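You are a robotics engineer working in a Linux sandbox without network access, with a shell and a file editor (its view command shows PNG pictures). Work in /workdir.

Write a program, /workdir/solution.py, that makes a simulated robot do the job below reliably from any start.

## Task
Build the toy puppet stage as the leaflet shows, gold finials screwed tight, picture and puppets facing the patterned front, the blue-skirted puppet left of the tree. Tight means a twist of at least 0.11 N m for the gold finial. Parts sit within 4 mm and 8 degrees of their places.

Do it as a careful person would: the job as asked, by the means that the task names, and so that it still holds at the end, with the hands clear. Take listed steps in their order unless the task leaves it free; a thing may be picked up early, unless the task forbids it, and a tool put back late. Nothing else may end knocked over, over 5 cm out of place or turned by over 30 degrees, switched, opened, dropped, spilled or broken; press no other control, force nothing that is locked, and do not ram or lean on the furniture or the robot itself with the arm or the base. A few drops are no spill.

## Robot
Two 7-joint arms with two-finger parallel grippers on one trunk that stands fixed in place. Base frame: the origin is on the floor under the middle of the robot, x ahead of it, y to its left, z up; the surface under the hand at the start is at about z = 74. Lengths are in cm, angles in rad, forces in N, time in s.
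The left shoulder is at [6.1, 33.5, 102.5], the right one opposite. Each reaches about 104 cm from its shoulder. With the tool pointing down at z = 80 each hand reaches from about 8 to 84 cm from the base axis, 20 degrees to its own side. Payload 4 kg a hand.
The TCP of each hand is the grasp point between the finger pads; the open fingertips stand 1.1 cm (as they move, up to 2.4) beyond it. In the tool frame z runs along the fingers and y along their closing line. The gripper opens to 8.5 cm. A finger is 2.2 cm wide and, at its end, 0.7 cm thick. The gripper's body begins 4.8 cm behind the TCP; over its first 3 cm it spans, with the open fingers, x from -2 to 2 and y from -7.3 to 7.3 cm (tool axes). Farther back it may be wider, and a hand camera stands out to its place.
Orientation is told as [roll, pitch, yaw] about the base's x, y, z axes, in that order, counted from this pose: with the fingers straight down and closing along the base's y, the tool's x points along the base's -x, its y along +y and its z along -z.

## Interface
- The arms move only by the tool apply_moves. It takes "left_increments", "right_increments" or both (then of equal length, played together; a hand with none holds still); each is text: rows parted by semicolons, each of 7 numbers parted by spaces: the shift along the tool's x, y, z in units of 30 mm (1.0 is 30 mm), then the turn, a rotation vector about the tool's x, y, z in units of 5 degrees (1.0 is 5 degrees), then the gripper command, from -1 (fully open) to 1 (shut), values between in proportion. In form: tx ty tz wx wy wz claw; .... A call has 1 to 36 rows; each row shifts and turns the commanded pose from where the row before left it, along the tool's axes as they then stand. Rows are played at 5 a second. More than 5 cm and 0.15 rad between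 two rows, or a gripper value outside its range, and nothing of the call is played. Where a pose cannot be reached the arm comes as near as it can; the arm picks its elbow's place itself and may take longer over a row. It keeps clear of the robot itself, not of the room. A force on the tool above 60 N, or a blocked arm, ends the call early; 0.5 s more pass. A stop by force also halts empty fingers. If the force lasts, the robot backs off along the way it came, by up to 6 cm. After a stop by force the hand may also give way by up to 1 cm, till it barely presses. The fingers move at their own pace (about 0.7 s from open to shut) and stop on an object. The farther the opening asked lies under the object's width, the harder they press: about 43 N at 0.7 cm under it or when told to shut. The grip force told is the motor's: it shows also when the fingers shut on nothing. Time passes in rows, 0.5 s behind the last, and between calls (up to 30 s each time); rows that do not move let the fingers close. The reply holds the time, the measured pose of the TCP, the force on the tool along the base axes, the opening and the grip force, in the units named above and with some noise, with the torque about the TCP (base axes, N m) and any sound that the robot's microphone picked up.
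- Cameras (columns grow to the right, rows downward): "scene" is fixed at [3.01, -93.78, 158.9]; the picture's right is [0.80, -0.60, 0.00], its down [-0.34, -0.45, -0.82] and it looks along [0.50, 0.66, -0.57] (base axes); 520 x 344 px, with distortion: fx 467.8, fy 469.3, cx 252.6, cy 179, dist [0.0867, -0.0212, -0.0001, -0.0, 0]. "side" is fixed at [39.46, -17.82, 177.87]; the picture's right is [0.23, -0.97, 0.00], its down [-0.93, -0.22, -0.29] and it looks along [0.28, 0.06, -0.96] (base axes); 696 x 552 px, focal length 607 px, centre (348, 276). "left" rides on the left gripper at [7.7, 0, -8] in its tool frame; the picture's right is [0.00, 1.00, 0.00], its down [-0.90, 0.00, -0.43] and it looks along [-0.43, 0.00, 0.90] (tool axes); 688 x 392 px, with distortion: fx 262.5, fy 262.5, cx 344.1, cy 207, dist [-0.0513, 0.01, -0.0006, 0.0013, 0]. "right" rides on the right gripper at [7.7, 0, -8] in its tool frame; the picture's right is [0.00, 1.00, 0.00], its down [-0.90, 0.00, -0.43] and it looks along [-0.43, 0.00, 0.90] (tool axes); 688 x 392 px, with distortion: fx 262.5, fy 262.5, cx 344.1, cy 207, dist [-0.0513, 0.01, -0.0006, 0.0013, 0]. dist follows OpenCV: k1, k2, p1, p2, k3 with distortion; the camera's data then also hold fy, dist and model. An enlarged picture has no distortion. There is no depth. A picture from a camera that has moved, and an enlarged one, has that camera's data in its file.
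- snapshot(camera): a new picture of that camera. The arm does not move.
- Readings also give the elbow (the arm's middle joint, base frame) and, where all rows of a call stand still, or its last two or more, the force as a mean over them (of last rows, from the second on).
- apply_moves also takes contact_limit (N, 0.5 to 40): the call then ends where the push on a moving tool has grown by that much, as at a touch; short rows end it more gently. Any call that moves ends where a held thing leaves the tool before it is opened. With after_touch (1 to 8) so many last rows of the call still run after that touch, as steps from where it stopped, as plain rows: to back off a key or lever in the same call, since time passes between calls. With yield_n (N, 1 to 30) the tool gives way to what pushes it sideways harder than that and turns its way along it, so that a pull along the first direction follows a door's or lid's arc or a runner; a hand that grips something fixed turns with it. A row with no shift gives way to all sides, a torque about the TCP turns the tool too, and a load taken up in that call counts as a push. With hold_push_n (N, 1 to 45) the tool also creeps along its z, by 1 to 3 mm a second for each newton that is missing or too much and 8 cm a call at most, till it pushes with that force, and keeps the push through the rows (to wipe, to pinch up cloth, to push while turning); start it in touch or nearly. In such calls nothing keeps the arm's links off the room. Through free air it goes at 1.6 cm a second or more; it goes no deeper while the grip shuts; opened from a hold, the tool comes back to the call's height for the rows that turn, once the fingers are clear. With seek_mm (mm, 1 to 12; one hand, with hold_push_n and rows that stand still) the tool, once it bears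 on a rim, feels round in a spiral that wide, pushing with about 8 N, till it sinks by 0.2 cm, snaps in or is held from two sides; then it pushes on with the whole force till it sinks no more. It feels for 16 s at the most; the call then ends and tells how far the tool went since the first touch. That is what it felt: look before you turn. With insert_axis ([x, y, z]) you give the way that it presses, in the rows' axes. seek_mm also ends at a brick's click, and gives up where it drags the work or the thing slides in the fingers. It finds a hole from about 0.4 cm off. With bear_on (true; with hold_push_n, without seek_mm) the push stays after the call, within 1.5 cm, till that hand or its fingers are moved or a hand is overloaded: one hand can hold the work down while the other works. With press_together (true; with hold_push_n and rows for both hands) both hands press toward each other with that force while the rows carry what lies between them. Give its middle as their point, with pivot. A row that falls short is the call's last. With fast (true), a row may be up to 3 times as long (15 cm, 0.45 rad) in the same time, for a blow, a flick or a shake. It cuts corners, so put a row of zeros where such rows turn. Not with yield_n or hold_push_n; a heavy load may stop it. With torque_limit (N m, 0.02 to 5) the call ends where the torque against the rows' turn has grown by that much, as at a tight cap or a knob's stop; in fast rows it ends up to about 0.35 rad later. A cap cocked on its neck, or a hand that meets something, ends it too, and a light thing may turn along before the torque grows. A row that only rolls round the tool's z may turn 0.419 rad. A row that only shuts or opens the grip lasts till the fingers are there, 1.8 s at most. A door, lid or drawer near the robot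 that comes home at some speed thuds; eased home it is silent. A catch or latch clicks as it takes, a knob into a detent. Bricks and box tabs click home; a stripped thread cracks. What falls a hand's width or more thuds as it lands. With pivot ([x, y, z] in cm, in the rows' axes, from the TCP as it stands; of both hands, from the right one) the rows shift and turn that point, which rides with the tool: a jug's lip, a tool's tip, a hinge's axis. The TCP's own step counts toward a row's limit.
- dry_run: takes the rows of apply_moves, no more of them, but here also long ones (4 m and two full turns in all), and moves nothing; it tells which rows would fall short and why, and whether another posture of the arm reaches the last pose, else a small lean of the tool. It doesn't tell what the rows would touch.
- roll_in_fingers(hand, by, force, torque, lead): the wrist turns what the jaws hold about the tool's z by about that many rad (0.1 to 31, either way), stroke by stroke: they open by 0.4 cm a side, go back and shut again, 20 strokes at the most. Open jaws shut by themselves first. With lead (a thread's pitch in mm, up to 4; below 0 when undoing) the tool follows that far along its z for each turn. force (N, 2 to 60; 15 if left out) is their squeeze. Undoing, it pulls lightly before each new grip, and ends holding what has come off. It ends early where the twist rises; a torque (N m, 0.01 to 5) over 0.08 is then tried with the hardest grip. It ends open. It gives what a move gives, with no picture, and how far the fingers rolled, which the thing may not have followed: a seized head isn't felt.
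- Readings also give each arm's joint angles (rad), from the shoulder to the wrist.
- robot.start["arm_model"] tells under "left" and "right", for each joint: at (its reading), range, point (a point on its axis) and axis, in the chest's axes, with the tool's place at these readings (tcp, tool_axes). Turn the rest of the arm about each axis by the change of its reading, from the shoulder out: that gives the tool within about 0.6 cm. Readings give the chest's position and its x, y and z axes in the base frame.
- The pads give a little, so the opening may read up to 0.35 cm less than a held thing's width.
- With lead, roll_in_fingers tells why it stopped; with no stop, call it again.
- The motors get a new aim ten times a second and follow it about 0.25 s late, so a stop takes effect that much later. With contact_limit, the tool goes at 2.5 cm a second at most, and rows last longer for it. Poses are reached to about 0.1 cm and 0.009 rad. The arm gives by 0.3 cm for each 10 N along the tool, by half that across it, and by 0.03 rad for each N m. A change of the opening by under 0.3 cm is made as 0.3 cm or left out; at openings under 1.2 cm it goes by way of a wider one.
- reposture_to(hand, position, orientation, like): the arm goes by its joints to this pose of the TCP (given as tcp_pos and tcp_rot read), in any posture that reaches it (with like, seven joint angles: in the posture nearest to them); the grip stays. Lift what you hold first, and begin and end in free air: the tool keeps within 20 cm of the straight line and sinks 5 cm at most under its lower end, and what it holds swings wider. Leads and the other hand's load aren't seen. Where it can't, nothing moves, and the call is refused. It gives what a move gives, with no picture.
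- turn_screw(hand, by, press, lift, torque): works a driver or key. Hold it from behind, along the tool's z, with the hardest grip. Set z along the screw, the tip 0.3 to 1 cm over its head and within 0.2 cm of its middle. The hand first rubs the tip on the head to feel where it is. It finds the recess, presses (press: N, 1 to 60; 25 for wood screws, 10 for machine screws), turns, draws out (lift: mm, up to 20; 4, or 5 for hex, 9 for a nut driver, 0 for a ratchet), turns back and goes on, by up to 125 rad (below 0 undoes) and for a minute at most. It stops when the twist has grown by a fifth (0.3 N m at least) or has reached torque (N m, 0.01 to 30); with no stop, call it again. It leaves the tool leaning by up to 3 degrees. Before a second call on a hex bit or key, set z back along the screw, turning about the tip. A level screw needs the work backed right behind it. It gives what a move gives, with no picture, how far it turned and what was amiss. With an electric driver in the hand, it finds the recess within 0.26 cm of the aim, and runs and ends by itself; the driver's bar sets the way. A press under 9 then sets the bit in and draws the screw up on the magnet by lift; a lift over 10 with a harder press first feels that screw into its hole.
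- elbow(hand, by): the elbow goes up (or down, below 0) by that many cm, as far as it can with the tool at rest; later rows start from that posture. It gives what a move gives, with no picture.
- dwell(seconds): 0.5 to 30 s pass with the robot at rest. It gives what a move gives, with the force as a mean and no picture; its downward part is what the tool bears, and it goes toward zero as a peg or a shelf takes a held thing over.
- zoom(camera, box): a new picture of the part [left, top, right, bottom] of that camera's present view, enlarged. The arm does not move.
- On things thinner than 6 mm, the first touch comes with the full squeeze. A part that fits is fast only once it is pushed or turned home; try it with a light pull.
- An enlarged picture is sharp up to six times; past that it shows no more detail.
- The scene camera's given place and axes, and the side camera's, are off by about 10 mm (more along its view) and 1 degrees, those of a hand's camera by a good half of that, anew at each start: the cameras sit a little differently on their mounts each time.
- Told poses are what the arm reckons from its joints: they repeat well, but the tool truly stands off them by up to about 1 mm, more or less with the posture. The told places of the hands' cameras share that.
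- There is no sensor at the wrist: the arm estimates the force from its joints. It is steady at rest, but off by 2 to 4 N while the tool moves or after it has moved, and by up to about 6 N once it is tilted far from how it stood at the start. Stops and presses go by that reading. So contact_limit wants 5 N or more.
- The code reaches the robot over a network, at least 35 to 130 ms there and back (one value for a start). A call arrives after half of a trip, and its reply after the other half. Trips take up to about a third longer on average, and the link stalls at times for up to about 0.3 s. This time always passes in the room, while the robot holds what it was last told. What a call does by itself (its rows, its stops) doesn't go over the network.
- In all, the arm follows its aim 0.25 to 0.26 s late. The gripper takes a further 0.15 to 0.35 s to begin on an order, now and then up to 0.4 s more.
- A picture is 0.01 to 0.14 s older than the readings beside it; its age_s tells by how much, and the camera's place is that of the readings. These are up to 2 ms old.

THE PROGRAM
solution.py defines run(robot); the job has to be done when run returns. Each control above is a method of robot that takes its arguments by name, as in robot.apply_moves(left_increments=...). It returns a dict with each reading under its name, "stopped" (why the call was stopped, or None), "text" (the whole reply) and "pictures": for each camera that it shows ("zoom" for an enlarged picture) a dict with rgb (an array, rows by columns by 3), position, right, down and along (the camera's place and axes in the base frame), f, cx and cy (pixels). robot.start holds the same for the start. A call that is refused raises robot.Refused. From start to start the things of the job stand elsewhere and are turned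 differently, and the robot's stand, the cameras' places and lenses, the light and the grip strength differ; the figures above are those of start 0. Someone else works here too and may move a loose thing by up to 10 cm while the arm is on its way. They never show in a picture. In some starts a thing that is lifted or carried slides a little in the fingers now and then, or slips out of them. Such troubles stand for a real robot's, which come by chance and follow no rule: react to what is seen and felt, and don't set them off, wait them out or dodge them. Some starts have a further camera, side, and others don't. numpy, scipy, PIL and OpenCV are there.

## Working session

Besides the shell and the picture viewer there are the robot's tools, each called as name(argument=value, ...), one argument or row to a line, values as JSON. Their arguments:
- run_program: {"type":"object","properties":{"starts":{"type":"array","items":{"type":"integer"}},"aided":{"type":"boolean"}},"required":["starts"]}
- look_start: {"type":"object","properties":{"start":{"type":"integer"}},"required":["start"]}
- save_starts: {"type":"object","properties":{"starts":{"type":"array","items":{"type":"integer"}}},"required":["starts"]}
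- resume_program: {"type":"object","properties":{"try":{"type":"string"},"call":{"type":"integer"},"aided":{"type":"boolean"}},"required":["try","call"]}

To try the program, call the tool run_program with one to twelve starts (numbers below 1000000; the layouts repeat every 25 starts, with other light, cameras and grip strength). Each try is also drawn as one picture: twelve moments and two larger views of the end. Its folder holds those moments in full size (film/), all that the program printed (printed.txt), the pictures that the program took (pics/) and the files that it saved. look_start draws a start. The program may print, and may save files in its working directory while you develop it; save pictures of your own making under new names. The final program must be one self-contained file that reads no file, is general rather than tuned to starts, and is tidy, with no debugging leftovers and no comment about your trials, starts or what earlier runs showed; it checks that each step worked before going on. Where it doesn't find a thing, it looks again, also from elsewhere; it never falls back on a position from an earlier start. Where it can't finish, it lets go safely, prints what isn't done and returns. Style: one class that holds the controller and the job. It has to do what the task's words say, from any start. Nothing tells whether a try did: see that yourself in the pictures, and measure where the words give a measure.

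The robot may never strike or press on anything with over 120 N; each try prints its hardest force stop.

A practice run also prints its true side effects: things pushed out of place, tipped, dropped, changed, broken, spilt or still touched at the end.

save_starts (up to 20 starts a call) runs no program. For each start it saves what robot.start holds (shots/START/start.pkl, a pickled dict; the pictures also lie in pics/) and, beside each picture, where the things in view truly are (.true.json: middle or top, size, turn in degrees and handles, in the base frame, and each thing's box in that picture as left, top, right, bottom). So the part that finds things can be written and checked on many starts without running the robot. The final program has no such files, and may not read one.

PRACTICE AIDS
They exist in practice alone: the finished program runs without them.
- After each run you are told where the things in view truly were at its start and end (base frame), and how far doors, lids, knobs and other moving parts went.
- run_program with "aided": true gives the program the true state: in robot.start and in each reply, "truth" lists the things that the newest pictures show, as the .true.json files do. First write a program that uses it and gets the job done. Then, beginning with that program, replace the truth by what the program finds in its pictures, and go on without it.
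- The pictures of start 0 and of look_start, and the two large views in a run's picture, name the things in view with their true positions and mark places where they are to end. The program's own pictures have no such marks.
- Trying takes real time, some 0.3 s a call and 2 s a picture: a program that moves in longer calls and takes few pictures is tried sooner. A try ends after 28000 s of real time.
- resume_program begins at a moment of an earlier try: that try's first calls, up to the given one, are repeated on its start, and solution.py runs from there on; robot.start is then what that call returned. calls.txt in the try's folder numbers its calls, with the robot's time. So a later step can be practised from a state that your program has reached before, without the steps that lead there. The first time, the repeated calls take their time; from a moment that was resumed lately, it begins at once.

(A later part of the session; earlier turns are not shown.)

```bash
cd /workdir/work; cat src/f_job.py
```

```text
# -------------------------------------------------------------------------------- the job

class StageBuilder:
    """Drives both arms and builds the stage. A step that goes wrong raises RuntimeError."""

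    def __init__(self, robot):
        self.robot, self.state = robot, robot.start
        chest = pose(self.state["chest position"], np.transpose(self.state["chest axes"]))
        self.arms = {hand: arm_of(self.state["arm_model"][hand], chest) for hand in HANDS}
        self.jaws = dict.fromkeys(HANDS, WIDEST)
        self.held = dict.fromkeys(HANDS)
        self.mounts = {hand: np.eye(4) for hand in HANDS}
        self.bias = {hand: np.zeros(3) for hand in HANDS}
        self.lenses, self.grey, self.dice = {}, {}, np.random.default_rng(0)
        for hand in HANDS:
            picture = self.state["pictures"][hand]
            mount = inv(self.tool(hand)) @ camera_of(picture)
            self.bias[hand] = picture["position"] - place(self.tool(hand), CAMERA_AT)
            self.lenses[hand] = Record(
                mount=pose(CAMERA_AT, mount[:3, :3]), f=picture["f"], cx=picture["cx"],
                cy=picture["cy"], size=np.array(picture["rgb"].shape[1::-1], float))
        self.table = TABLE_Z
        self.room = [self.keep_out(block((30, 150), 150, (0, TABLE_Z + 21)), np.eye(4))]
        self.parts = {name: Record(name=name, kind=kind, seat=seat, supports=supports)
                      for name, kind, seat, supports in STEPS}
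        for name in ("leaflet", *PACKINGS):
            self.parts[name] = Record(name=name, kind=name, seat=np.eye(4), supports=())
        for part in self.parts.values():
            vars(part).update(form=SHAPES[part.kind], use=HANDLING.get(part.kind), pose=None,
                              base=None, done=False, fallen=False, fit=0.0, seen=0.0, haunts=[],
                              last=np.zeros(3), tried=np.empty((0, 4, 4)),
                              packings=[dict(packing) for packing in PACKINGS.get(part.name, ())])

    @staticmethod
    def keep_out(corners, frame):
        return Record(form=shape([piece("black", corners)], 1), pose=frame)

    # ------------------------------------------------------------------------ what is where

    def tool(self, hand):
        rotation = Rotation.from_euler("xyz", self.state[hand + "_tcp_rot"]).as_matrix()
        return pose(self.state[hand + "_tcp_pos"] + self.bias[hand], rotation @ TOOL_DOWN)

    def joints(self, hand):
        return np.array(self.state[hand + "_joint angles"])

    def camera(self, hand):
        return self.tool(hand) @ self.lenses[hand].mount @ self.mounts[hand]

    def known(self, without=None):
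        return [part for part in self.parts.values()
                if part.pose is not None and part is not without]

    def holding(self, part):
        return next((hand for hand in HANDS if self.held[hand] is part), None)

    def group(self, base):
        """A board and the parts that stand in it."""
        return [part for part in self.known() if base.name in (part.name, part.base)]

    def load_balls(self, hand):
        """The hand and what it holds, as balls in the tool frame."""
        opening, part = self.state[hand + "_opening"], self.held[hand]
        balls = [hand_balls(width) for width in {opening, max(opening, self.jaws[hand])}]
        if part:
            balls.append(np.insert(place(part.in_hand, part.form.skin), 3, 0.1, axis=1))
        return np.vstack(balls)

    def bulk(self, hand):
        """A whole arm with its load, as a few large balls in the base frame."""
        balls = self.load_balls(hand)
        _, spread = np.unique((balls[:, :3] / 4).round(), axis=0, return_index=True)
        balls = np.vstack([balls[balls[:, 3] >= 2], balls[spread] * (1, 1, 1, 0) + (0, 0, 0, 2.5)])
        return np.vstack([carried(balls, self.tool(hand))[0],
                          link_balls(self.arms[hand], self.joints(hand))])

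    def robot_balls(self, hand):
        balls = carried(hand_balls(self.state[hand + "_opening"]), self.tool(hand))[0]
        return np.vstack([balls, link_balls(self.arms[hand], self.joints(hand))])

    # ------------------------------------------------------------------------------- moving

    def call(self, control, **arguments):
        self.state = reply = {**self.state, **getattr(self.robot, control)(**arguments)}
        for hand, part in self.held.items():
            if part:
                part.pose = self.tool(hand) @ part.in_hand
            if part and reply[hand + "_opening"] < 0.5 * part.grip.width:
                self.held[hand] = None
                self.forget(part)
                raise RuntimeError(f"the {part.name} slipped out of the fingers")
        return reply

    def play(self, hand, poses, **limits):
        """Takes a hand through poses, one a row. Tells whether nothing stopped it."""
        claw = np.clip(1 - 2 * self.jaws[hand] / WIDEST, -1, 1)
        if poses:
            poses = line(self.tool(hand), poses[0], 4.9, 0.145) + poses[1:]
        steps = [inv(here) @ there for here, there in zip([self.tool(hand), *poses], poses)]
        rows = [" ".join(f"{value:.5f}" for value in (*step[:3, 3] / 3,
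                                                      *np.degrees(turn_of(step)) / 5, claw))
                for step in steps + [np.eye(4)]]
        for first in range(0, len(rows), 36):
            increments = {hand + "_increments": ";".join(rows[first:first + 36])}
            if self.call("apply_moves", **increments, **limits)["stopped"]:
                return False
        return True

    def set_jaws(self, hand, opening):
        self.jaws[hand] = opening
        self.play(hand, [])

    def slide(self, hand, goal, step=0.6):
        self.play(hand, line(self.tool(hand), goal, step, step / 12))

    def feel(self, hand, goal, step=0.4):
        """Goes straight and gently toward a pose. Tells whether it got there without a touch."""
        for _ in range(8):
            before = self.tool(hand)
            if self.play(hand, line(before, goal, step, step / 12), contact_limit=TOUCH):
                return True
            if apart(before, self.tool(hand))[0] < 0.25 + step:
                break
        return False

    def settle(self, hand, goal, point, tolerance=0.025):
        """Nudges the tool until a point that rides with it stands where `goal` puts it."""
        local = place(inv(goal), point)
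        for attempt in range(7):
            tool = self.tool(hand)
            error = point - place(tool, local)
            askew = apart(tool, goal)[1] > 0.009 + tolerance / 10 and attempt < 2
            if not askew and norm(error * (1, 1, 0.3)) < tolerance + 0.008 * attempt:
                return
            self.slide(hand, goal if askew else shifted(tool, error), 0.3)

    def ways(self, hand, goal):
        """Paths to a pose, quickest first: more or less raised and drawn back, and turning
        either the short way or as the joints would."""
        arm, start, joints = self.arms[hand], self.tool(hand), self.joints(hand)

        def laid(turning, vias):
            across = [pose(at, frame[:3, :3])
                      for at, frame in zip(np.linspace(*vias, len(turning)), turning)]
            path = line(start, across[0]) + across + line(across[-1], goal)
            return np.array([start, *(within_reach(arm, tool) for tool in path[:-1]), goal])

        ends = postures(arm, goal)
        ends = ends[np.argsort(norm(ends - joints, axis=1) + 2 * strain(arm, ends))]
        corners, turnings = np.array([start[:3, 3], goal[:3, 3]]), [[start, *line(start, goal)]]
        for end in [*ends[:1], *ends[np.abs(ends - ends[:1])[:, 4:].max(1) > 2.5][:1]]:
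            end = follow(arm, end, [goal] * 2)
            if end is not None:
                count = int(max(norm(end[-1] - joints) / 0.07, apart(start, goal)[0] / 1.5)) + 2
                turnings.append([forward(arm, q)[0] for q in np.linspace(joints, end[-1], count)])
        options = []
        for turning in turnings:
            trail = follow(arm, joints, laid(turning, corners))
            if trail is None:
                continue
            angle = apart(np.array(turning[1:]), np.array(turning[:-1]))[1].sum()
            for up, back in itertools.product((0, 4, 9, 15, 23, 32), (0, 7, 15, 26)):
                vias = np.c_[np.minimum(corners[:, 0], max(corners[:, 0].max() - back, 36)),
                             corners[:, 1], np.maximum(corners[:, 2], corners[:, 2].min() + up)]
                length = norm(vias - corners, axis=1).sum() + norm(vias[1] - vias[0])
                cost = (length + 18 * angle) / 22 + 2 * strain(arm, trail[-1])
                if all(abs(cost - option[0]) > 0.02 for option in options):
                    options.append((cost, turning, vias))
            if strain(arm, trail[-1]) < 1:
                break
        for cost, turning, vias in sorted(options, key=lambda option: option[0]):
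            yield cost, laid(turning, vias)

    def route(self, hand, goal, then=(), alone=False, margin=2.0):
        """A clear way to a pose from which the arm can go on through `then`, or None."""
        arm, load, other = self.arms[hand], self.load_balls(hand), self.bulk(OTHER[hand])
        obstacles, setbacks = self.known(self.held[hand]) + self.room, 0
        for cost, path in self.ways(hand, goal):
            balls = carried(load, path)
            gaps = clearance(balls, obstacles)
            if not alone:
                gaps = np.minimum(gaps, ball_gap(balls[:, ::3], other) - 2)
            if gaps[-1] < 0 or setbacks > 4:
                return None
            lengths, angles = apart(path[:-1], path[1:])
            gone = np.r_[0, np.cumsum(lengths + 12 * angles)]
            needed = np.minimum(gaps[0] + gone / 8, gaps[-1] + (gone[-1] - gone) / 8)
            if (gaps < np.minimum(margin, needed - 0.3)).any():
                continue
            setbacks += 1
            trail = follow(arm, self.joints(hand), [*path, *then])
            if trail is None or strain(arm, trail).max() > strain(arm, trail[0]) + 6:
                continue
            links = np.array([link_balls(arm, joints) for joints in [*trail[::3], trail[-1]]])
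            link_gaps = ball_gap(links, other)
            if clearance(links, obstacles).min() > margin and (
                    alone or link_gaps.min() > min(3, link_gaps[0] - 0.5)):
                hand_gaps = ball_gap(carried(load[::3], [*path, *then]), other)
                apartness = min(link_gaps.min(), hand_gaps.min())
                return Record(cost=cost + 0.4 * max(12 - apartness, 0), apartness=apartness,
                              poses=paced(path, gaps, 2.5 if self.held[hand] else 4.5),
                              strain=strain(arm, trail[-1]))
        return None

    def best_route(self, hand, goals, alone=False, **conditions):
        """The cheapest route to one of several (cost, pose) goals."""
        arm, start, other = self.arms[hand], self.tool(hand), self.bulk(OTHER[hand])
        least = [cost + np.dot(apart(start, goal), (1, 18)) / 22 for cost, goal in goals]
        best, tried = None, 0
        for k in np.argsort(least):
            if best and (least[k] > best.cost or tried > 7) or tried > 30:
                break
            cost, goal = goals[k]
            end = easiest(arm, goal)
            if end is None or best and least[k] + 2 * strain(arm, end) > best.cost:
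                continue
            if alone or ball_gap(link_balls(arm, end), other) > 4:
                route, tried = self.route(hand, goal, alone=alone, **conditions), tried + 1
                if route and (not best or route.cost + cost < best.cost):
                    best, route.cost = route, route.cost + cost
        return best

    def ease(self, hand):
        """Raises an elbow that has drifted out to one side."""
        arm, joints = self.arms[hand], self.joints(hand)
        options = postures(arm, self.tool(hand))
        options = np.vstack([joints, options[np.abs(options - joints).max(1) < 1.8]])
        best = options[strain(arm, options).argmin()]
        rise = forward(arm, best)[1][3, 2] - forward(arm, joints)[1][3, 2]
        if strain(arm, best) < strain(arm, joints) - 0.3 and rise > 1:
            self.call("elbow", hand=hand, by=float(rise))

    def travel(self, hand, goals, then=(), right_of_way=True, needed=True):
        """Takes a hand to one of several goals; with the right of way, the other makes room."""
        for margin, afresh in ((2.0, False), (1.2, False), (0.6, True), (0.6, False)):
            if afresh and not needed:
                return False
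            if afresh:
                self.unwind(hand, goals)
            self.ease(hand)
            route = right_of_way and self.best_route(hand, goals, True, then=then, margin=margin)
            if route and route.apartness < 6:
                route = self.park(OTHER[hand])
            route = route or self.best_route(hand, goals, then=then, margin=margin)
            if route and (margin < 1 or route.strain < 4) and self.drive(hand, route):
                return True
        raise RuntimeError(f"the {hand} hand has no clear way")

    def drive(self, hand, route):
        """Follows a route. Tells whether the arm came to its end."""
        if not self.play(hand, route.poses):
            raise RuntimeError(f"the {hand} hand was held up on its way")
        return np.dot(apart(self.tool(hand), route.poses[-1]), (1, 15)) < 1.5

    def park(self, hand):
        """Takes a hand up and out to its own side."""
        arm = self.arms[hand]
        wrist = arm.shoulder + (48, 12 * SIDE[hand], 34)
        goals = [(6 * tilt, pose(wrist, turn(yaw * Z) @ turn(tilt * X) @ turn(roll * Z) @ TOOL_DOWN)
                  @ pose(arm.hand * Z))
                 for tilt, yaw, roll in np.vstack([grid([0], [0], spaced(3, 0.5)),
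                                                   grid([0.7, 1.4], spaced(3, 1), spaced(3, 1))])]
        for margin in (2.0, 1.2, 0.6):
            self.ease(hand)
            route = self.best_route(hand, goals, margin=margin)
            if route and self.drive(hand, route):
                return
        raise RuntimeError(f"the {hand} hand has no clear way back")

    def unwind(self, hand, goals):
        """Parks a hand and there turns the joints into a fresh posture that suits its goal."""
        arm = self.arms[hand]
        ends = (easiest(arm, goal) for _, goal in sorted(goals, key=lambda entry: entry[0]))
        joints = next((end for end in ends if end is not None), None)
        if joints is None:
            raise RuntimeError(f"the {hand} hand cannot reach that far")
        self.park(hand)
        joints[:4] = easiest(arm, pose(arm.shoulder + (48, 0, 1), TOOL_DOWN))[:4] * (0, 1, 0, 1)
        start, obstacles = self.joints(hand), self.known(self.held[hand]) + self.room
        shares = np.linspace(0, 1, int(np.abs((joints - start) * (*[4] * 6, 1)).max()) + 2)[1:]
< truncated lines 281-867 >
...   pad, closing = tool @ pose(Z), tool[:3, 1]
        best = trial(part, part.pose, (pad, PINCHED), views, parts, (0.6, 0.3))
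        for swing, shift in ((0.3, 2.4), (1.0, 3.6)):
            frames = [about(pad[:3, 3], angle * closing) @ part.pose for angle in spaced(swing, 0.1)]
            shifts = grid(spaced(shift, 0.3), [0], spaced(shift, 0.3)) @ tool[:3, :3].T
            slid = trial(part, match(part.form, views, frames, shifts, closing)[1], (pad, PINCHED),
                         views, parts, (0.6, 0.3))
            if slid.score > best.score + 0.15:
                best, part.pose = slid, slid.pose
            if best.fit > 0.45:
                return

    def measure(self, hand, part, tip=None):
        """Measures a held part against what it goes into; afresh and closely at a given tip."""
        wholes, details = self.sightings(hand, part, tip)
        tool, afresh = self.tool(hand), tip is not None
        if afresh:
            askew = turn_of(inv(tool) @ part.pose @ part.grip.pose) * (1, 0, 1)
            square = about(place(part.pose, part.form.middle), -tool[:3, :3] @ askew) @ part.pose
            for axle in part.use.axles:
                square = facing_as(square @ axle, part.pose @ axle) @ inv(axle)
            part.pose = square
        self.follow_slide(hand, part, wholes)
        freedoms = self.stage_freedoms(part, afresh)
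        fit(self.held_freedoms(hand, part, 1 if afresh else 0.3) + freedoms, wholes + details,
            self.known(), (0.6, 0.3, 0.12) if afresh else (0.3, 0.12))
        part.in_hand = inv(tool) @ part.pose
        if part.fit < 0.25:
            raise RuntimeError(f"the {part.name} could not be made out in the fingers")
        if borne_out(freedoms[0][0]) < 0.3:
            raise RuntimeError("the stage is not where it was")

    def sunk(self, part):
        """How far each tip stands under its mouth; far below zero if it is beside it."""
        offsets = self.mouths(part) - place(part.pose, part.use.tips)
        return np.where(norm(offsets[:, :2], axis=1) < 0.8, offsets[:, 2], -np.inf)

    def poise(self, hand, part, k, offset):
        """Holds one tip of a part just over its mouth. Of two, that on the hand's side leads."""
        tips, goal = part.use.tips, self.entry(part, part.spin)
        if len(tips) == 2:
            goal = goal @ pose(rotation=turn(-SIDE[hand] * LEAD / np.ptp(tips[:, 1]) * X))
        point = self.mouths(part)[k] + offset
        goal = shifted(goal, point - place(goal, tips[k])) @ inv(part.in_hand)
        rise = (point - place(part.pose, tips[k]))[2]
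        if rise > 0.15:
            self.slide(hand, within_reach(self.arms[hand], shifted(self.tool(hand), rise * Z)), 0.3)
        if apart(self.tool(hand), goal)[0] > 1.5:
            hover = self.parts["floor"].pose[:3, :3] @ part.use.hover
            self.slide(hand, shifted(goal, hover - offset), 0.5)
            self.feel(hand, goal)
        return goal, point

    def enter(self, hand, part):
        """Brings each tip of a held part into its mouth, one after the other."""
        tips = range(len(part.use.tips))[::SIDE[hand]]
        self.measure(hand, part, tips[0])
        seated = shifted(self.entry(part, part.spin), (part.use.short - part.use.depth) * Z)
        balls = carried(hand_balls(part.grip.width), seated @ inv(part.in_hand))
        if clearance(balls, self.known(part)) < -0.3:
            part.passing = True
            raise RuntimeError(f"the {part.name} has slid, and the hand has no room to put it in")
        for k in tips:
            for offset in TRIAL_OFFSETS:
                if self.sunk(part)[k] > 0.25:
                    break
                self.slide(hand, self.poise(hand, part, k, 0.4 * Z)[0], 0.3)
                self.measure(hand, part, k)
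                offset = self.parts["floor"].pose[:3, :3] @ offset
                self.settle(hand, *self.poise(hand, part, k, 0.3 * Z + offset))
                self.feel(hand, shifted(self.tool(hand), -0.8 * Z), 0.12)
                self.measure(hand, part)
            if self.sunk(part)[k] < 0.25:
                raise RuntimeError(f"the {part.name} would not go in")

    def lower(self, hand, part):
        """Levels a part that has entered and lowers it home."""
        home = part.use.depth - part.use.short
        for _ in range(3):
            entry = self.entry(part, part.spin)
            sunk = entry[2, 3] - part.pose[2, 3]
            for depth in np.r_[np.arange(sunk + 0.3, home - 1, 4.0), max(home - 0.4, sunk)]:
                self.feel(hand, shifted(entry, -depth * Z) @ inv(part.in_hand), 0.35)
            self.feel(hand, shifted(self.tool(hand), -0.6 * Z), 0.12)
            self.measure(hand, part)
            if self.sunk(part).min() > home - 0.25:
                return
        raise RuntimeError(f"the {part.name} would not go home")

    def way_out(self, hand, depth):
        """The path on which open fingers leave their work, leant away from what they would brush."""
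        tool, options = self.tool(hand), []
        for lean in grid(spaced(0.2, 0.1), spaced(0.2, 0.1), [0]):
            start = within_reach(self.arms[hand], tool @ pose(rotation=turn(lean)))
            far, near = self.approach(hand, start, depth)
            path = line(tool, start, 0.3, 0.04) + line(start, near, 0.8) + line(near, far)
            balls = carried(self.load_balls(hand), path)
            gaps = np.minimum(clearance(balls, self.known() + self.room),
                              ball_gap(balls, self.robot_balls(OTHER[hand])))
            options.append(((np.maximum(0.6 - gaps, 0) ** 2).sum() + 2 * norm(lean), path))
        return min(options, key=lambda option: option[0])[1]

    def release(self, hand, grip):
        self.held[hand] = None
        self.set_jaws(hand, grip.width + 2 * min(grip.gap, SMALL_GAP))
        self.play(hand, self.way_out(hand, grip.depth))

    def check(self, hand, part, short=0.0):
        """Makes sure that a part which has been let go sits in its place, or `short` above it."""
        floor = self.parts["floor"]
        for tip in (None, 0):
            wholes, details = self.sightings(hand, part, tip)
            freedoms = self.stage_freedoms(part, tip is not None)
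            fit([([part], part.pose, LOOSE), *freedoms], wholes + details, self.known())
            seat = floor.pose @ part.seat
            if part.use.twins > 2:
                part.pose = facing_as(part.pose, seat)
            if (part.fit > 0.25 and apart(part.pose, seat)[1] < 0.12
                    and self.sunk(part).min() > part.use.depth - short - 0.25):
                part.base, floor.packings[0][part.name] = "floor", shifted(part.seat, short * Z)
                return
        raise RuntimeError(f"the {part.name} does not sit in its place")

    # ----------------------------------------------------------------------------- screwing

    def choose_stroke(self, part, frame):
        """The hand, grip and longest run of stances in which a finial can be turned clockwise."""
        others, options = self.known(part) + self.room, []
        for count in (31, 21, 16, 11, 6):
            for hand, grip, first in itertools.product(HANDS, part.use.grips, np.arange(12) * 0.26):
                stances = np.array([pose(angle * PITCH / (2 * np.pi) * Z, turn((first + angle) * Z))
                                    for angle in -STROKE_STEP * np.arange(count)])
                arm, tools = self.arms[hand], frame @ stances @ grip.pose
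                if norm(wrist_of(arm, tools), axis=1).max() > arm.reach - 1:
                    continue
                joints = easiest(arm, tools[count // 2])
                trails = [] if joints is None else [
                    follow(arm, joints, half) for half in (tools[count // 2::-1], tools[count // 2:])]
                if trails and all(trail is not None for trail in trails):
                    options.append((strain(arm, np.vstack(trails)).max() + grip.cost / 2,
                                    hand, grip, stances))
            for cost, hand, grip, stances in sorted(options, key=lambda option: option[0]):
                balls = carried(hand_balls(grip.width + 2 * grip.gap), frame @ stances @ grip.pose)
                if cost < 4 and clearance(balls, others).min() > 0.15:
                    return hand, grip, stances
            options.clear()
        raise RuntimeError(f"neither hand can turn the {part.name}")

    def stroke(self, hand, part, squeeze, tools):
        """Grips a finial, turns it through some poses, lets go and turns back."""
        width = part.use.grips[0].width
        self.settle(hand, tools[0], part.pose[:3, 3], 0.07)
        self.set_jaws(hand, width - squeeze)
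        if self.state[hand + "_opening"] < width - 0.25:
            raise RuntimeError(f"the {part.name} is not between the fingers")
        self.play(hand, tools[1:])
        self.set_jaws(hand, width + 1.0)
        self.play(hand, tools[apart(np.array(tools), self.tool(hand))[1].argmin()::-1])

    def flutes(self, hand, part):
        """Measures a finial between the open fingers. Gives the ripple of its flutes."""
        view = self.photo(hand, self.corners(part))
        fit([([part], part.pose, CENTRING)], [view], self.known())
        if part.fit < 0.3:
            raise RuntimeError(f"the {part.name} is not between the fingers")
        return fluting(view, part)

    def screw(self, part):
        """Turns a finial down its thread in a light grip, in short strokes toward the end, until its
        flutes no longer follow the fingers. A little turn in a firm grip then adds to that twist."""
        floor, period = self.parts["floor"], 2 * np.pi / FLUTES
        hand, grip, stances = self.choose_stroke(part, upright(floor.pose @ part.seat))
        part.pose = facing_as(part.pose, floor.pose @ part.seat)
        self.reach_for(hand, part, grip, stances[0], part.pose @ stances @ grip.pose)
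        part.pose = upright(part.pose)
        ripple, slips = self.flutes(hand, part), 0
        for _ in range(int(1.3 * THREAD / (SHORT_STROKE * STROKE_STEP))):
            shortest = SHORT_STROKE - (slips > 0 and part.turned > THREAD + 0.55)
            steps = int(np.clip((THREAD - part.turned) / STROKE_STEP, shortest, len(stances) - 1))
            angle = steps * STROKE_STEP
            self.stroke(hand, part, FIRM if slips else LIGHT,
                        list(part.pose @ stances[:steps + 1] @ grip.pose))
            part.turned += angle
            part.pose = shifted(part.pose, -angle * PITCH / (2 * np.pi) * Z * (part.turned < THREAD))
            floor.packings[0][part.name] = shifted(
                part.seat, max(1 - part.turned / THREAD, 0) * part.use.short * Z)
            before, ripple = ripple, self.flutes(hand, part)
            lag = (angle - np.angle(np.vdot(before, ripple)) / FLUTES + 0.1) % period - 0.1
            part.turned -= lag
            if slips and (lag < 0.2 or slips > 1):
                self.release(hand, grip)
                return self.check(hand, part)
            if lag > 0.2:
                slips += part.turned > THREAD
                part.turned = max(part.turned, THREAD + 0.1)
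        raise RuntimeError(f"the {part.name} does not get tight")

    # ------------------------------------------------------------------------------ the job

    def install(self, part):
        self.need(self.parts["floor"], part)
        if part.base != "floor":
            hand, places = self.holding(part) or self.pick(part), self.place_stances(part)
            if part.passing:
                hand = self.hand_over(hand, part)
            part.spin = (self.cheapest(hand, part, part.grip, places)[1] or places[0]).spin
            self.travel(hand, [(0, self.hover(part, part.spin) @ inv(part.in_hand))])
            self.enter(hand, part)
            self.lower(hand, part)
            self.release(hand, part.grip)
            self.check(hand, part, part.use.short)
            part.turned = 0.0
        if part.kind == "finial":
            self.screw(part)
        part.done = True

    def inspect(self):
        """Looks at the finished stage once more, and closely at any part that seems amiss."""
        floor = self.parts["floor"]
        self.need(floor)
        views = self.overlook()
        self.tidy(floor)
        self.confirm(floor, views)
        self.need(floor)
        for part in self.group(floor):
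            if part is not floor and borne_out([part]) < 0.35:
                part.done = False
                self.check("left", part)
                part.done = True

    def retreat(self, hand):
        """Draws a hand back from its work: an empty one along its fingers, a full one upward."""
        arm, part, tool = self.arms[hand], self.held[hand], self.tool(hand)
        if part:
            self.slide(hand, within_reach(arm, shifted(tool, self.lift_of(part))))
            self.park(hand)
        elif self.jaws[hand] < WIDEST:
            self.set_jaws(hand, max(self.jaws[hand], self.state[hand + "_opening"] + SMALL_GAP))
            self.play(hand, self.way_out(hand, 3))

    def recover(self):
        """Clears the hands, looks over the table and searches for whatever has moved."""
        for hand in HANDS:
            self.retreat(hand)
        views = self.overlook()
        for part in self.known():
            if not part.base and part.pose is not None and not self.holding(part):
                self.confirm(part, views)
        self.find([part for part in self.missing() if not part.use], self.search)
        self.find([part for part in self.missing() if part.use], self.rummage)

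    def persist(self, step, *arguments):
        """Tries a step until it works. Tells whether it did."""
        for attempt in range(ATTEMPTS):
            try:
                if attempt:
                    self.recover()
                step(*arguments)
                return True
            except (RuntimeError, self.robot.Refused) as trouble:
                print(trouble)
        return False

    def withdraw(self, hand):
        """Puts back what a hand still holds, and takes the hand away."""
        part = self.held[hand]
        self.retreat(hand)
        if part:
            goal = part.haunts[0] @ inv(part.in_hand)
            self.travel(hand, [(0, shifted(goal, 3.5 * Z))])
            self.feel(hand, shifted(goal, -0.5 * Z), 0.2)
            self.release(hand, part.grip)
        self.park(hand)

    def build(self):
        parts = [self.parts[name] for name, *_ in STEPS]
        if self.persist(self.survey) and all(self.persist(self.install, part) for part in parts):
            self.persist(self.inspect)
        for hand in sorted(HANDS, key=lambda hand: self.held[hand] is not None):
            self.persist(self.withdraw, hand)
        undone = [part.name for part in parts if not part.done]
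        print("Not done: " + ", ".join(undone) if undone else "The stage is built.")


def run(robot):
    StageBuilder(robot).build()
```

```bash
cd /workdir/work; sed -n 278,580p src/f_job.py
```

```text
        joints[:4] = easiest(arm, pose(arm.shoulder + (48, 0, 1), TOOL_DOWN))[:4] * (0, 1, 0, 1)
        start, obstacles = self.joints(hand), self.known(self.held[hand]) + self.room
        shares = np.linspace(0, 1, int(np.abs((joints - start) * (*[4] * 6, 1)).max()) + 2)[1:]
        for inward, rearing in grid((0, 0.25, 0.5), (0, 0.3, 0.6)):
            detour = (inward * SIDE[hand], rearing, 0, 0, 0, 0, 0)
            trail = start + np.outer(shares, joints - start) - np.outer(np.sin(np.pi * shares), detour)
            balls = carried(self.load_balls(hand), [forward(arm, posture)[0] for posture in trail])
            if min(*clearance(balls, obstacles), *ball_gap(balls, self.bulk(OTHER[hand]))) > 3:
                return self.reposture(hand, trail)

    def reposture(self, hand, trail):
        """Takes an arm through postures by its joints, leaving out any that it cannot reach."""
        for posture in trail:
            tool = forward(self.arms[hand], posture)[0]
            angles = Rotation.from_matrix(tool[:3, :3] @ TOOL_DOWN).as_euler("xyz")
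            with contextlib.suppress(self.robot.Refused):
                self.call("reposture_to", hand=hand, position=tool[:3, 3].tolist(),
                          orientation=angles.tolist(), like=posture.tolist())

    # ------------------------------------------------------------------------------ looking

    def photo(self, hand, points=None):
        """An enlarged picture of some points, or of all that a hand's camera sees."""
        lens = self.lenses[hand]
        half = middle = lens.size / 2
        if points is not None:
            view = Record(pose=self.camera(hand), **vars(lens))
            spots = np.clip(np.transpose(project(view, points)[:2]), 0, lens.size)
            half = half * np.clip((np.ptp(spots, axis=0) / lens.size).max() * 1.15 + 0.04, 1 / 6, 1)
            middle = np.clip((spots.min(0) + spots.max(0)) / 2, half, lens.size - half)
        box = np.r_[middle - half, middle + half].tolist()
        picture = self.call("zoom", camera=hand, box=box)["pictures"]["zoom"]
        view = Record(hand=hand, pose=camera_of(picture) @ self.mounts[hand], f=picture["f"],
                      cx=picture["cx"], cy=picture["cy"], maps=None)
        view.cover = robot_cover(view, np.vstack([self.robot_balls(side) for side in HANDS]),
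                                 picture["rgb"].shape[:2])
        if hand not in self.grey:
            self.grey[hand] = table_grey(view, picture["rgb"])
        view.image = np.float32(picture["rgb"] / self.grey[hand])
        return view

    def visible(self, eye, marks, balls):
        """How much a camera would see of a tip or of its mouth, whichever is less."""
        clear = ball_depth(eye, unit(marks - eye), balls) > norm(marks - eye, axis=1)
        clear &= ~blocked(eye, marks, self.known(), 1.3)
        return min(clear[:-6].mean(), clear[-6:].mean())

    def aimed(self, hand, eye, target, roll):
        """The tool pose that has a target in the clear part of the camera's view."""
        ahead = unit(target - eye)
        right = unit(np.cross(Z, ahead))
        rotation = np.c_[right, np.cross(ahead, right), ahead] @ turn(roll * Z) @ turn(-0.17 * X)
        return pose(eye, rotation) @ inv(self.lenses[hand].mount)

    def watch(self, hand, marks, earlier, needed):
        """Takes a hand to where it sees some marks, across the earlier lines of sight."""
        arm, target = self.arms[hand], marks.mean(0)
        self.jaws[hand] = WIDEST
        balls, goals = self.robot_balls(OTHER[hand]), []
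        beside = wrist_of(arm, self.tool(OTHER[hand]))[1]
        for azimuth, rise, span in grid(np.arange(24) * np.pi / 12, (0.25, 0.5, 0.75), (30, 40, 52)):
            sight = turn(azimuth * Z) @ (np.cos(rise), 0, np.sin(rise))
            eye = target + span * sight
            if norm(eye - arm.shoulder) > arm.reach + 15 or any(sight @ old > 0.93 for old in earlier):
                continue
            tools = np.array([self.aimed(hand, eye, target, roll) for roll in spaced(2.8, 0.7)])
            wrists = wrist_of(arm, tools)
            spans, aside = norm(wrists, axis=1), (wrists[:, 1] - beside) * SIDE[hand]
            tools = tools[(spans > 34) & (spans < arm.reach - 2) & (aside > 10) & (wrists[:, 0] > 8)]
            seen = len(tools) and self.visible(eye, marks, balls)
            if seen > 0.3:
                cost = (10 * doubt([*earlier, sight]) * bool(earlier) + 25 * (1 - seen) + span / 6
                        + 4 * abs(rise - 0.5))
                goals += [(cost, tool) for tool in tools]
        if goals:
            balls = carried(hand_balls(WIDEST)[::3], [tool for _, tool in goals])
            gaps = np.minimum(clearance(balls, self.known() + self.room),
                              ball_gap(balls, self.bulk(OTHER[hand])) - 4)
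            goals = [goal for goal, gap in zip(goals, gaps) if gap > 3]
        return bool(goals) and self.travel(hand, goals, right_of_way=False, needed=needed)

    def overlook(self, shift=(0, 0, 0)):
        """Wide pictures from above the table's front edge, one with each free hand."""
        hands = [hand for hand in HANDS if not self.held[hand]]
        for hand in hands:
            self.jaws[hand] = WIDEST
            eye = np.add((38, 15 if hand == "left" else -35, self.table + 46), shift)
            self.travel(hand, [(8 * abs(roll), self.aimed(hand, eye, eye + (28, 0, -46), roll))
                               for roll in spaced(0.6, 0.15)], needed=not any(shift))
        return [self.photo(hand) for hand in hands]

    def corners(self, part):
        return place(part.pose, part.form.corners)

    def guesses(self, part, frames, views, reach):
        """Fitted copies of a resting part, each searched for round a pose; the best first."""
        form, found = part.form, []
        shifts = grid(*[spaced(reach, form.grain)] * 2, [0])
        for frame in frames:
            turned = [about(place(frame, form.middle), share * form.yaw_step * Z) @ frame
                      for share in spaced(1, 0.5)]
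            frame = match(form, views, turned, shifts, Z)[1]
            found.append(trial(part, frame, (pose(place(frame, form.middle)), SLIDING), views,
                               self.known(), (1.2, 0.6)))
        return sorted(found, key=lambda guess: -guess.score)

    def confirm(self, base, views):
        """Measures a thing, with all that stands in it, in closer pictures than some wide ones.
        Forgets it if it is not there."""
        group = self.group(base)
        corners = np.vstack([self.corners(item) for item in group])
        views = [self.photo(view.hand, corners) for view in views]
        fit([(group, pose(place(base.pose, base.form.middle)), SLIDING)], views, self.known(),
            (1.0, 0.45, 0.2))
        if borne_out(group) < 0.4:
            self.forget(base)
        elif len(base.packings) > 1:
            self.arrange(base, views, 1, 0)

    def free_places(self, part, levels):
        """Where a thing may rest: on the bare table or, higher up, close to something else."""
        places = grid(np.arange(40, 96), np.arange(-70, 44), self.table + levels)
        gaps = clearance(np.insert(places + Z, 3, 0, axis=1)[:, None], self.known())
        return places[(gaps > 0.8) & ((places[:, 2] == self.table) | (gaps < 2.5 + part.form.radius / 8))]

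    def vacant(self, guess):
        """Whether a part's body, as against its tenon or pin, has room in a pose."""
        form = guess.form
        body = np.vstack([form.middle + share * (form.skin - form.middle)
                          for share in np.arange(0, 0.9, 0.15)])
        body = place(guess.pose, body[body[:, 2] > min(0, form.middle[2] - 0.1)]) + 0.7 * Z
        return min(clearance(np.insert(body, 3, 0.1, axis=1), self.known()) + 0.5,
                   body[:, 2].min() - self.table - 0.4) > 0

    def search(self, part, views):
        """Looks for a thing that stands on the table."""
        places = self.free_places(part, LEVELS[:1])
        frames = likely_places(part.form, views, np.eye(3), places, 4 + 0.3 * part.form.radius)
        for guess in self.guesses(part, frames, views, 1.5 + 0.12 * part.form.radius):
            if part.pose is None and guess.score > 1.1 and self.vacant(guess):
                part.pose = guess.pose
                if part.packings:
                    self.arrange(part, views, 4, 3)
                self.confirm(part, views)

    def rummage(self, part, views):
        """Looks for a part that may have fallen, in any turn, and first near where it was lost."""
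        def odds(points):
            return -np.clip(norm((points - part.last)[..., :2], axis=-1), 8, 28) / 60

        known, places, tried = self.known(), self.free_places(part, LEVELS), []
        views = [masked(view, [item for item in known if item.use or item.name == "leaflet"],
                        [item for item in known if item.name in PACKINGS]) for view in views]
        frames = [frame for rest in FALLEN[part.kind].rests
                  for frame in likely_places(part.form, views, rest, places, 4, odds(places))]
        guesses = [(place(guess.pose, part.form.middle), guess)
                   for guess in self.guesses(part, frames + part.haunts, views, 1.5)]
        self.dbg = guesses
        for middle, guess in sorted(guesses, key=lambda entry: -entry[1].score - 2 * odds(entry[0])):
            if (part.pose is None and guess.score > 0.5 and len(tried) < 3 and self.vacant(guess)
                    and all(norm(middle - place_tried) > 4 for place_tried in tried)):
                tried.append(middle)
                self.examine(part, guess.pose)

    def close_views(self, part, frame):
        """Pictures of a place where a part may lie, from above and from two sides."""
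        middle, sights = place(frame, part.form.middle), []
        round_it = middle + block(part.form.radius + 1, part.form.radius + 1, 2)
        hands = sorted((hand for hand in HANDS if not self.held[hand]),
                       key=lambda hand: norm(self.arms[hand].shoulder - middle))
        views = [self.photo(hand, round_it) for hand in hands]
        marks = middle + (place(frame, part.form.skin) - middle) * 0.7
        for hand in hands[:1] * 2 + hands[1:]:
            if doubt(sights) > CROSSED and self.watch(hand, marks, sights, False):
                views.append(self.photo(hand, round_it))
                sights.append(unit(self.camera(hand)[:3, 3] - middle))
        return views

    def examine(self, part, frame):
        """Decides whether a fallen part lies near a pose, and which way up and round."""
        def fitted(start, spreads, reaches=(0.6, 0.3, 0.15)):
            guess = trial(part, start, (pose(place(start, form.middle)), spreads), views, others, reaches)
            guess.vacant = self.vacant(guess)
            guess.merit = (guess.fit - 0.45 - 0.02 * (spreads is LEANING) - 0.3 * ~guess.vacant) * guess.seen
            return guess

        form, others, middle = part.form, self.known(), place(frame, part.form.middle)
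        boards = [item for item in others if item.name in PACKINGS]
        views = [masked(view, [], boards) for view in self.close_views(part, frame)]
        places = middle * (1, 1, 0) + grid(spaced(2.5, 0.5), spaced(2.5, 0.5), self.table + LEVELS)
        found = []
        for start in likely_turns(form, views, FALLEN[part.kind].rests, places) + [frame]:
            found += [fitted(start, LYING), fitted(home_in(form, views, start), LEANING)]
        for step in self.dice.normal(size=(80, 6)) * (self.dice.random((80, 6)) < 0.5):
            found.sort(key=lambda guess: -guess.merit)
            jolt = pose(form.middle) @ nudge(step * np.repeat([0.12 * form.radius, 0.15], 3))
            found.append(fitted(found[0].pose @ jolt @ pose(-form.middle), LEANING,
                                (0.1 * form.radius + 0.3, 0.6, 0.3, 0.15)))
        best = max(found, key=lambda guess: guess.merit)
        if best.fit > 0.5 and best.score > 0.8 and best.vacant:
            part.pose, part.fallen = best.pose, True

    def forget(self, part):
        for item in self.group(part):
            item.last, item.pose, item.base = place(item.pose, item.form.middle), None, None

    def missing(self):
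        """The things whose places are not known, but for those that stand in a board."""
        packed = [name for board in PACKINGS for name in self.parts[board].packings[0]]
        return [part for part in self.parts.values() if part.pose is None and part.name not in packed]

    def find(self, parts, method):
        """Searches for things, large ones first, from further lookouts if need be."""
        for shift in LOOKOUTS:
            parts = [part for part in parts if part.pose is None]
            views = self.overlook(shift) if parts else []
            for part in sorted(parts, key=lambda part: -part.form.radius):
                method(part, views)

    @staticmethod
    def need(*parts):
        if any(part.pose is None for part in parts):
            raise RuntimeError("not found: " + ", ".join(p.name for p in parts if p.pose is None))

    def arrange(self, board, views, quarters, reach):
        """Decides which way round a board lies, just where, and what stands where in it."""
        shifts, options = grid(spaced(reach, 0.33), spaced(reach, 0.33), [0]), []

        def heat(part, frame, level=None):
            looks = [template(part.form, frame, view, level) for view in views]
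            return agreement(views, looks, copies(frame, shifts))

        for quarter in range(quarters):
            frame = board.pose @ pose(rotation=turn(quarter * np.pi / 2 * Z))
            own = heat(board, frame) + 0.02 * frame[0, 0]
            for packing in board.packings:
                total = own + sum(heat(self.parts[name], frame @ socket, frame[2, 3])
                                  for name, socket in packing.items())
                options.append((total.max(), shifted(frame, shifts[total.argmax()]), packing))
        _, board.pose, best = max(options, key=lambda option: option[0])
        board.packings.sort(key=lambda packing: packing is not best)
        self.tidy(board)

    def tidy(self, board):
        """Takes a board to lie level, with all its parts straight in it. Gives that group."""
        board.pose = upright(board.pose)
        board.pose[2, 3] = self.table + BOARD_HEIGHT[board.name]
        for name, socket in board.packings[0].items():
            self.parts[name].pose, self.parts[name].base = board.pose @ socket, board.name
        return self.group(board)

    def calibrate(self, floor):
        """Measures how the cameras sit on the hands, from pictures of the floor."""
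        views = [self.photo(hand, self.corners(floor)) for hand in HANDS]
        for hand, side in SIDE.items():
            for offset, roll in (((-14, 12 * side, 36), -1.2 * side),
                                 ((-18, 0, 36), np.pi), ((-28, 16 * side, 34), 1.4 * side)):
                eye = floor.pose[:3, 3] + offset
                self.travel(hand, [(8 * abs(more), self.aimed(hand, eye, floor.pose[:3, 3],
                                                              roll + more))
                                   for more in spaced(0.6, 0.3)])
                views.append(self.photo(hand, self.corners(floor)))
            self.park(hand)
        for reaches in ((1.6, 1.0, 0.5), (0.4, 0.2)):
            fit([([floor], floor.pose, (1, 1, 0.1, 0.001, 0.001, 0.06))], views, [floor], reaches,
                self.mounts)
        if floor.fit < 0.4:
            raise RuntimeError("the cameras could not be measured against the floor")

    def survey(self):
        floor, finials = self.parts["floor"], [self.parts[name] for name in FINIALS]
        self.find([floor], self.search)
        self.need(floor)
        self.calibrate(floor)
        self.table = floor.pose[2, 3] - BOARD_HEIGHT["floor"]
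        self.find(self.missing(), self.search)
        self.need(*(part for part in self.parts.values() if part.name != "leaflet"))
        for part, frame in zip(finials, sorted((item.pose for item in finials),
                                               key=lambda frame: -frame[1, 3])):
            part.pose = frame
        foot = pose((*floor.pose[:2, 3], self.table), turn(np.arctan(np.tan(heading(floor.pose))) * Z))
        self.room = [self.keep_out(corners, foot) for corners in (TABLE, *ROOM)]

    # ------------------------------------------------------------------------------ picking

    def mouths(self, part):
        """Where a part's tips go in, by the measured poses of what takes them."""
        supports = [self.parts[name] for name in part.supports]
        return np.array([place(item.pose @ inv(item.seat) @ part.seat, mouth)
                         for item, mouth in zip(supports, part.use.mouths)])

    def entry(self, part, spin):
        """The pose in which a part's tips just meet their mouths."""
        mouths, tips = self.mouths(part), part.use.tips
        yaw = heading(self.parts["floor"].pose @ part.seat) + spin
        if len(tips) == 2:
            yaw = np.arctan2(*(mouths[0] - mouths[1])[:2] * (-1, 1))
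        return pose(mouths.mean(0), turn(yaw * Z)) @ pose(-tips.mean(0))

    def hover(self, part, spin):
        return shifted(self.entry(part, spin), self.parts["floor"].pose[:3, :3] @ part.use.hover)

    def lift_of(self, part):
```

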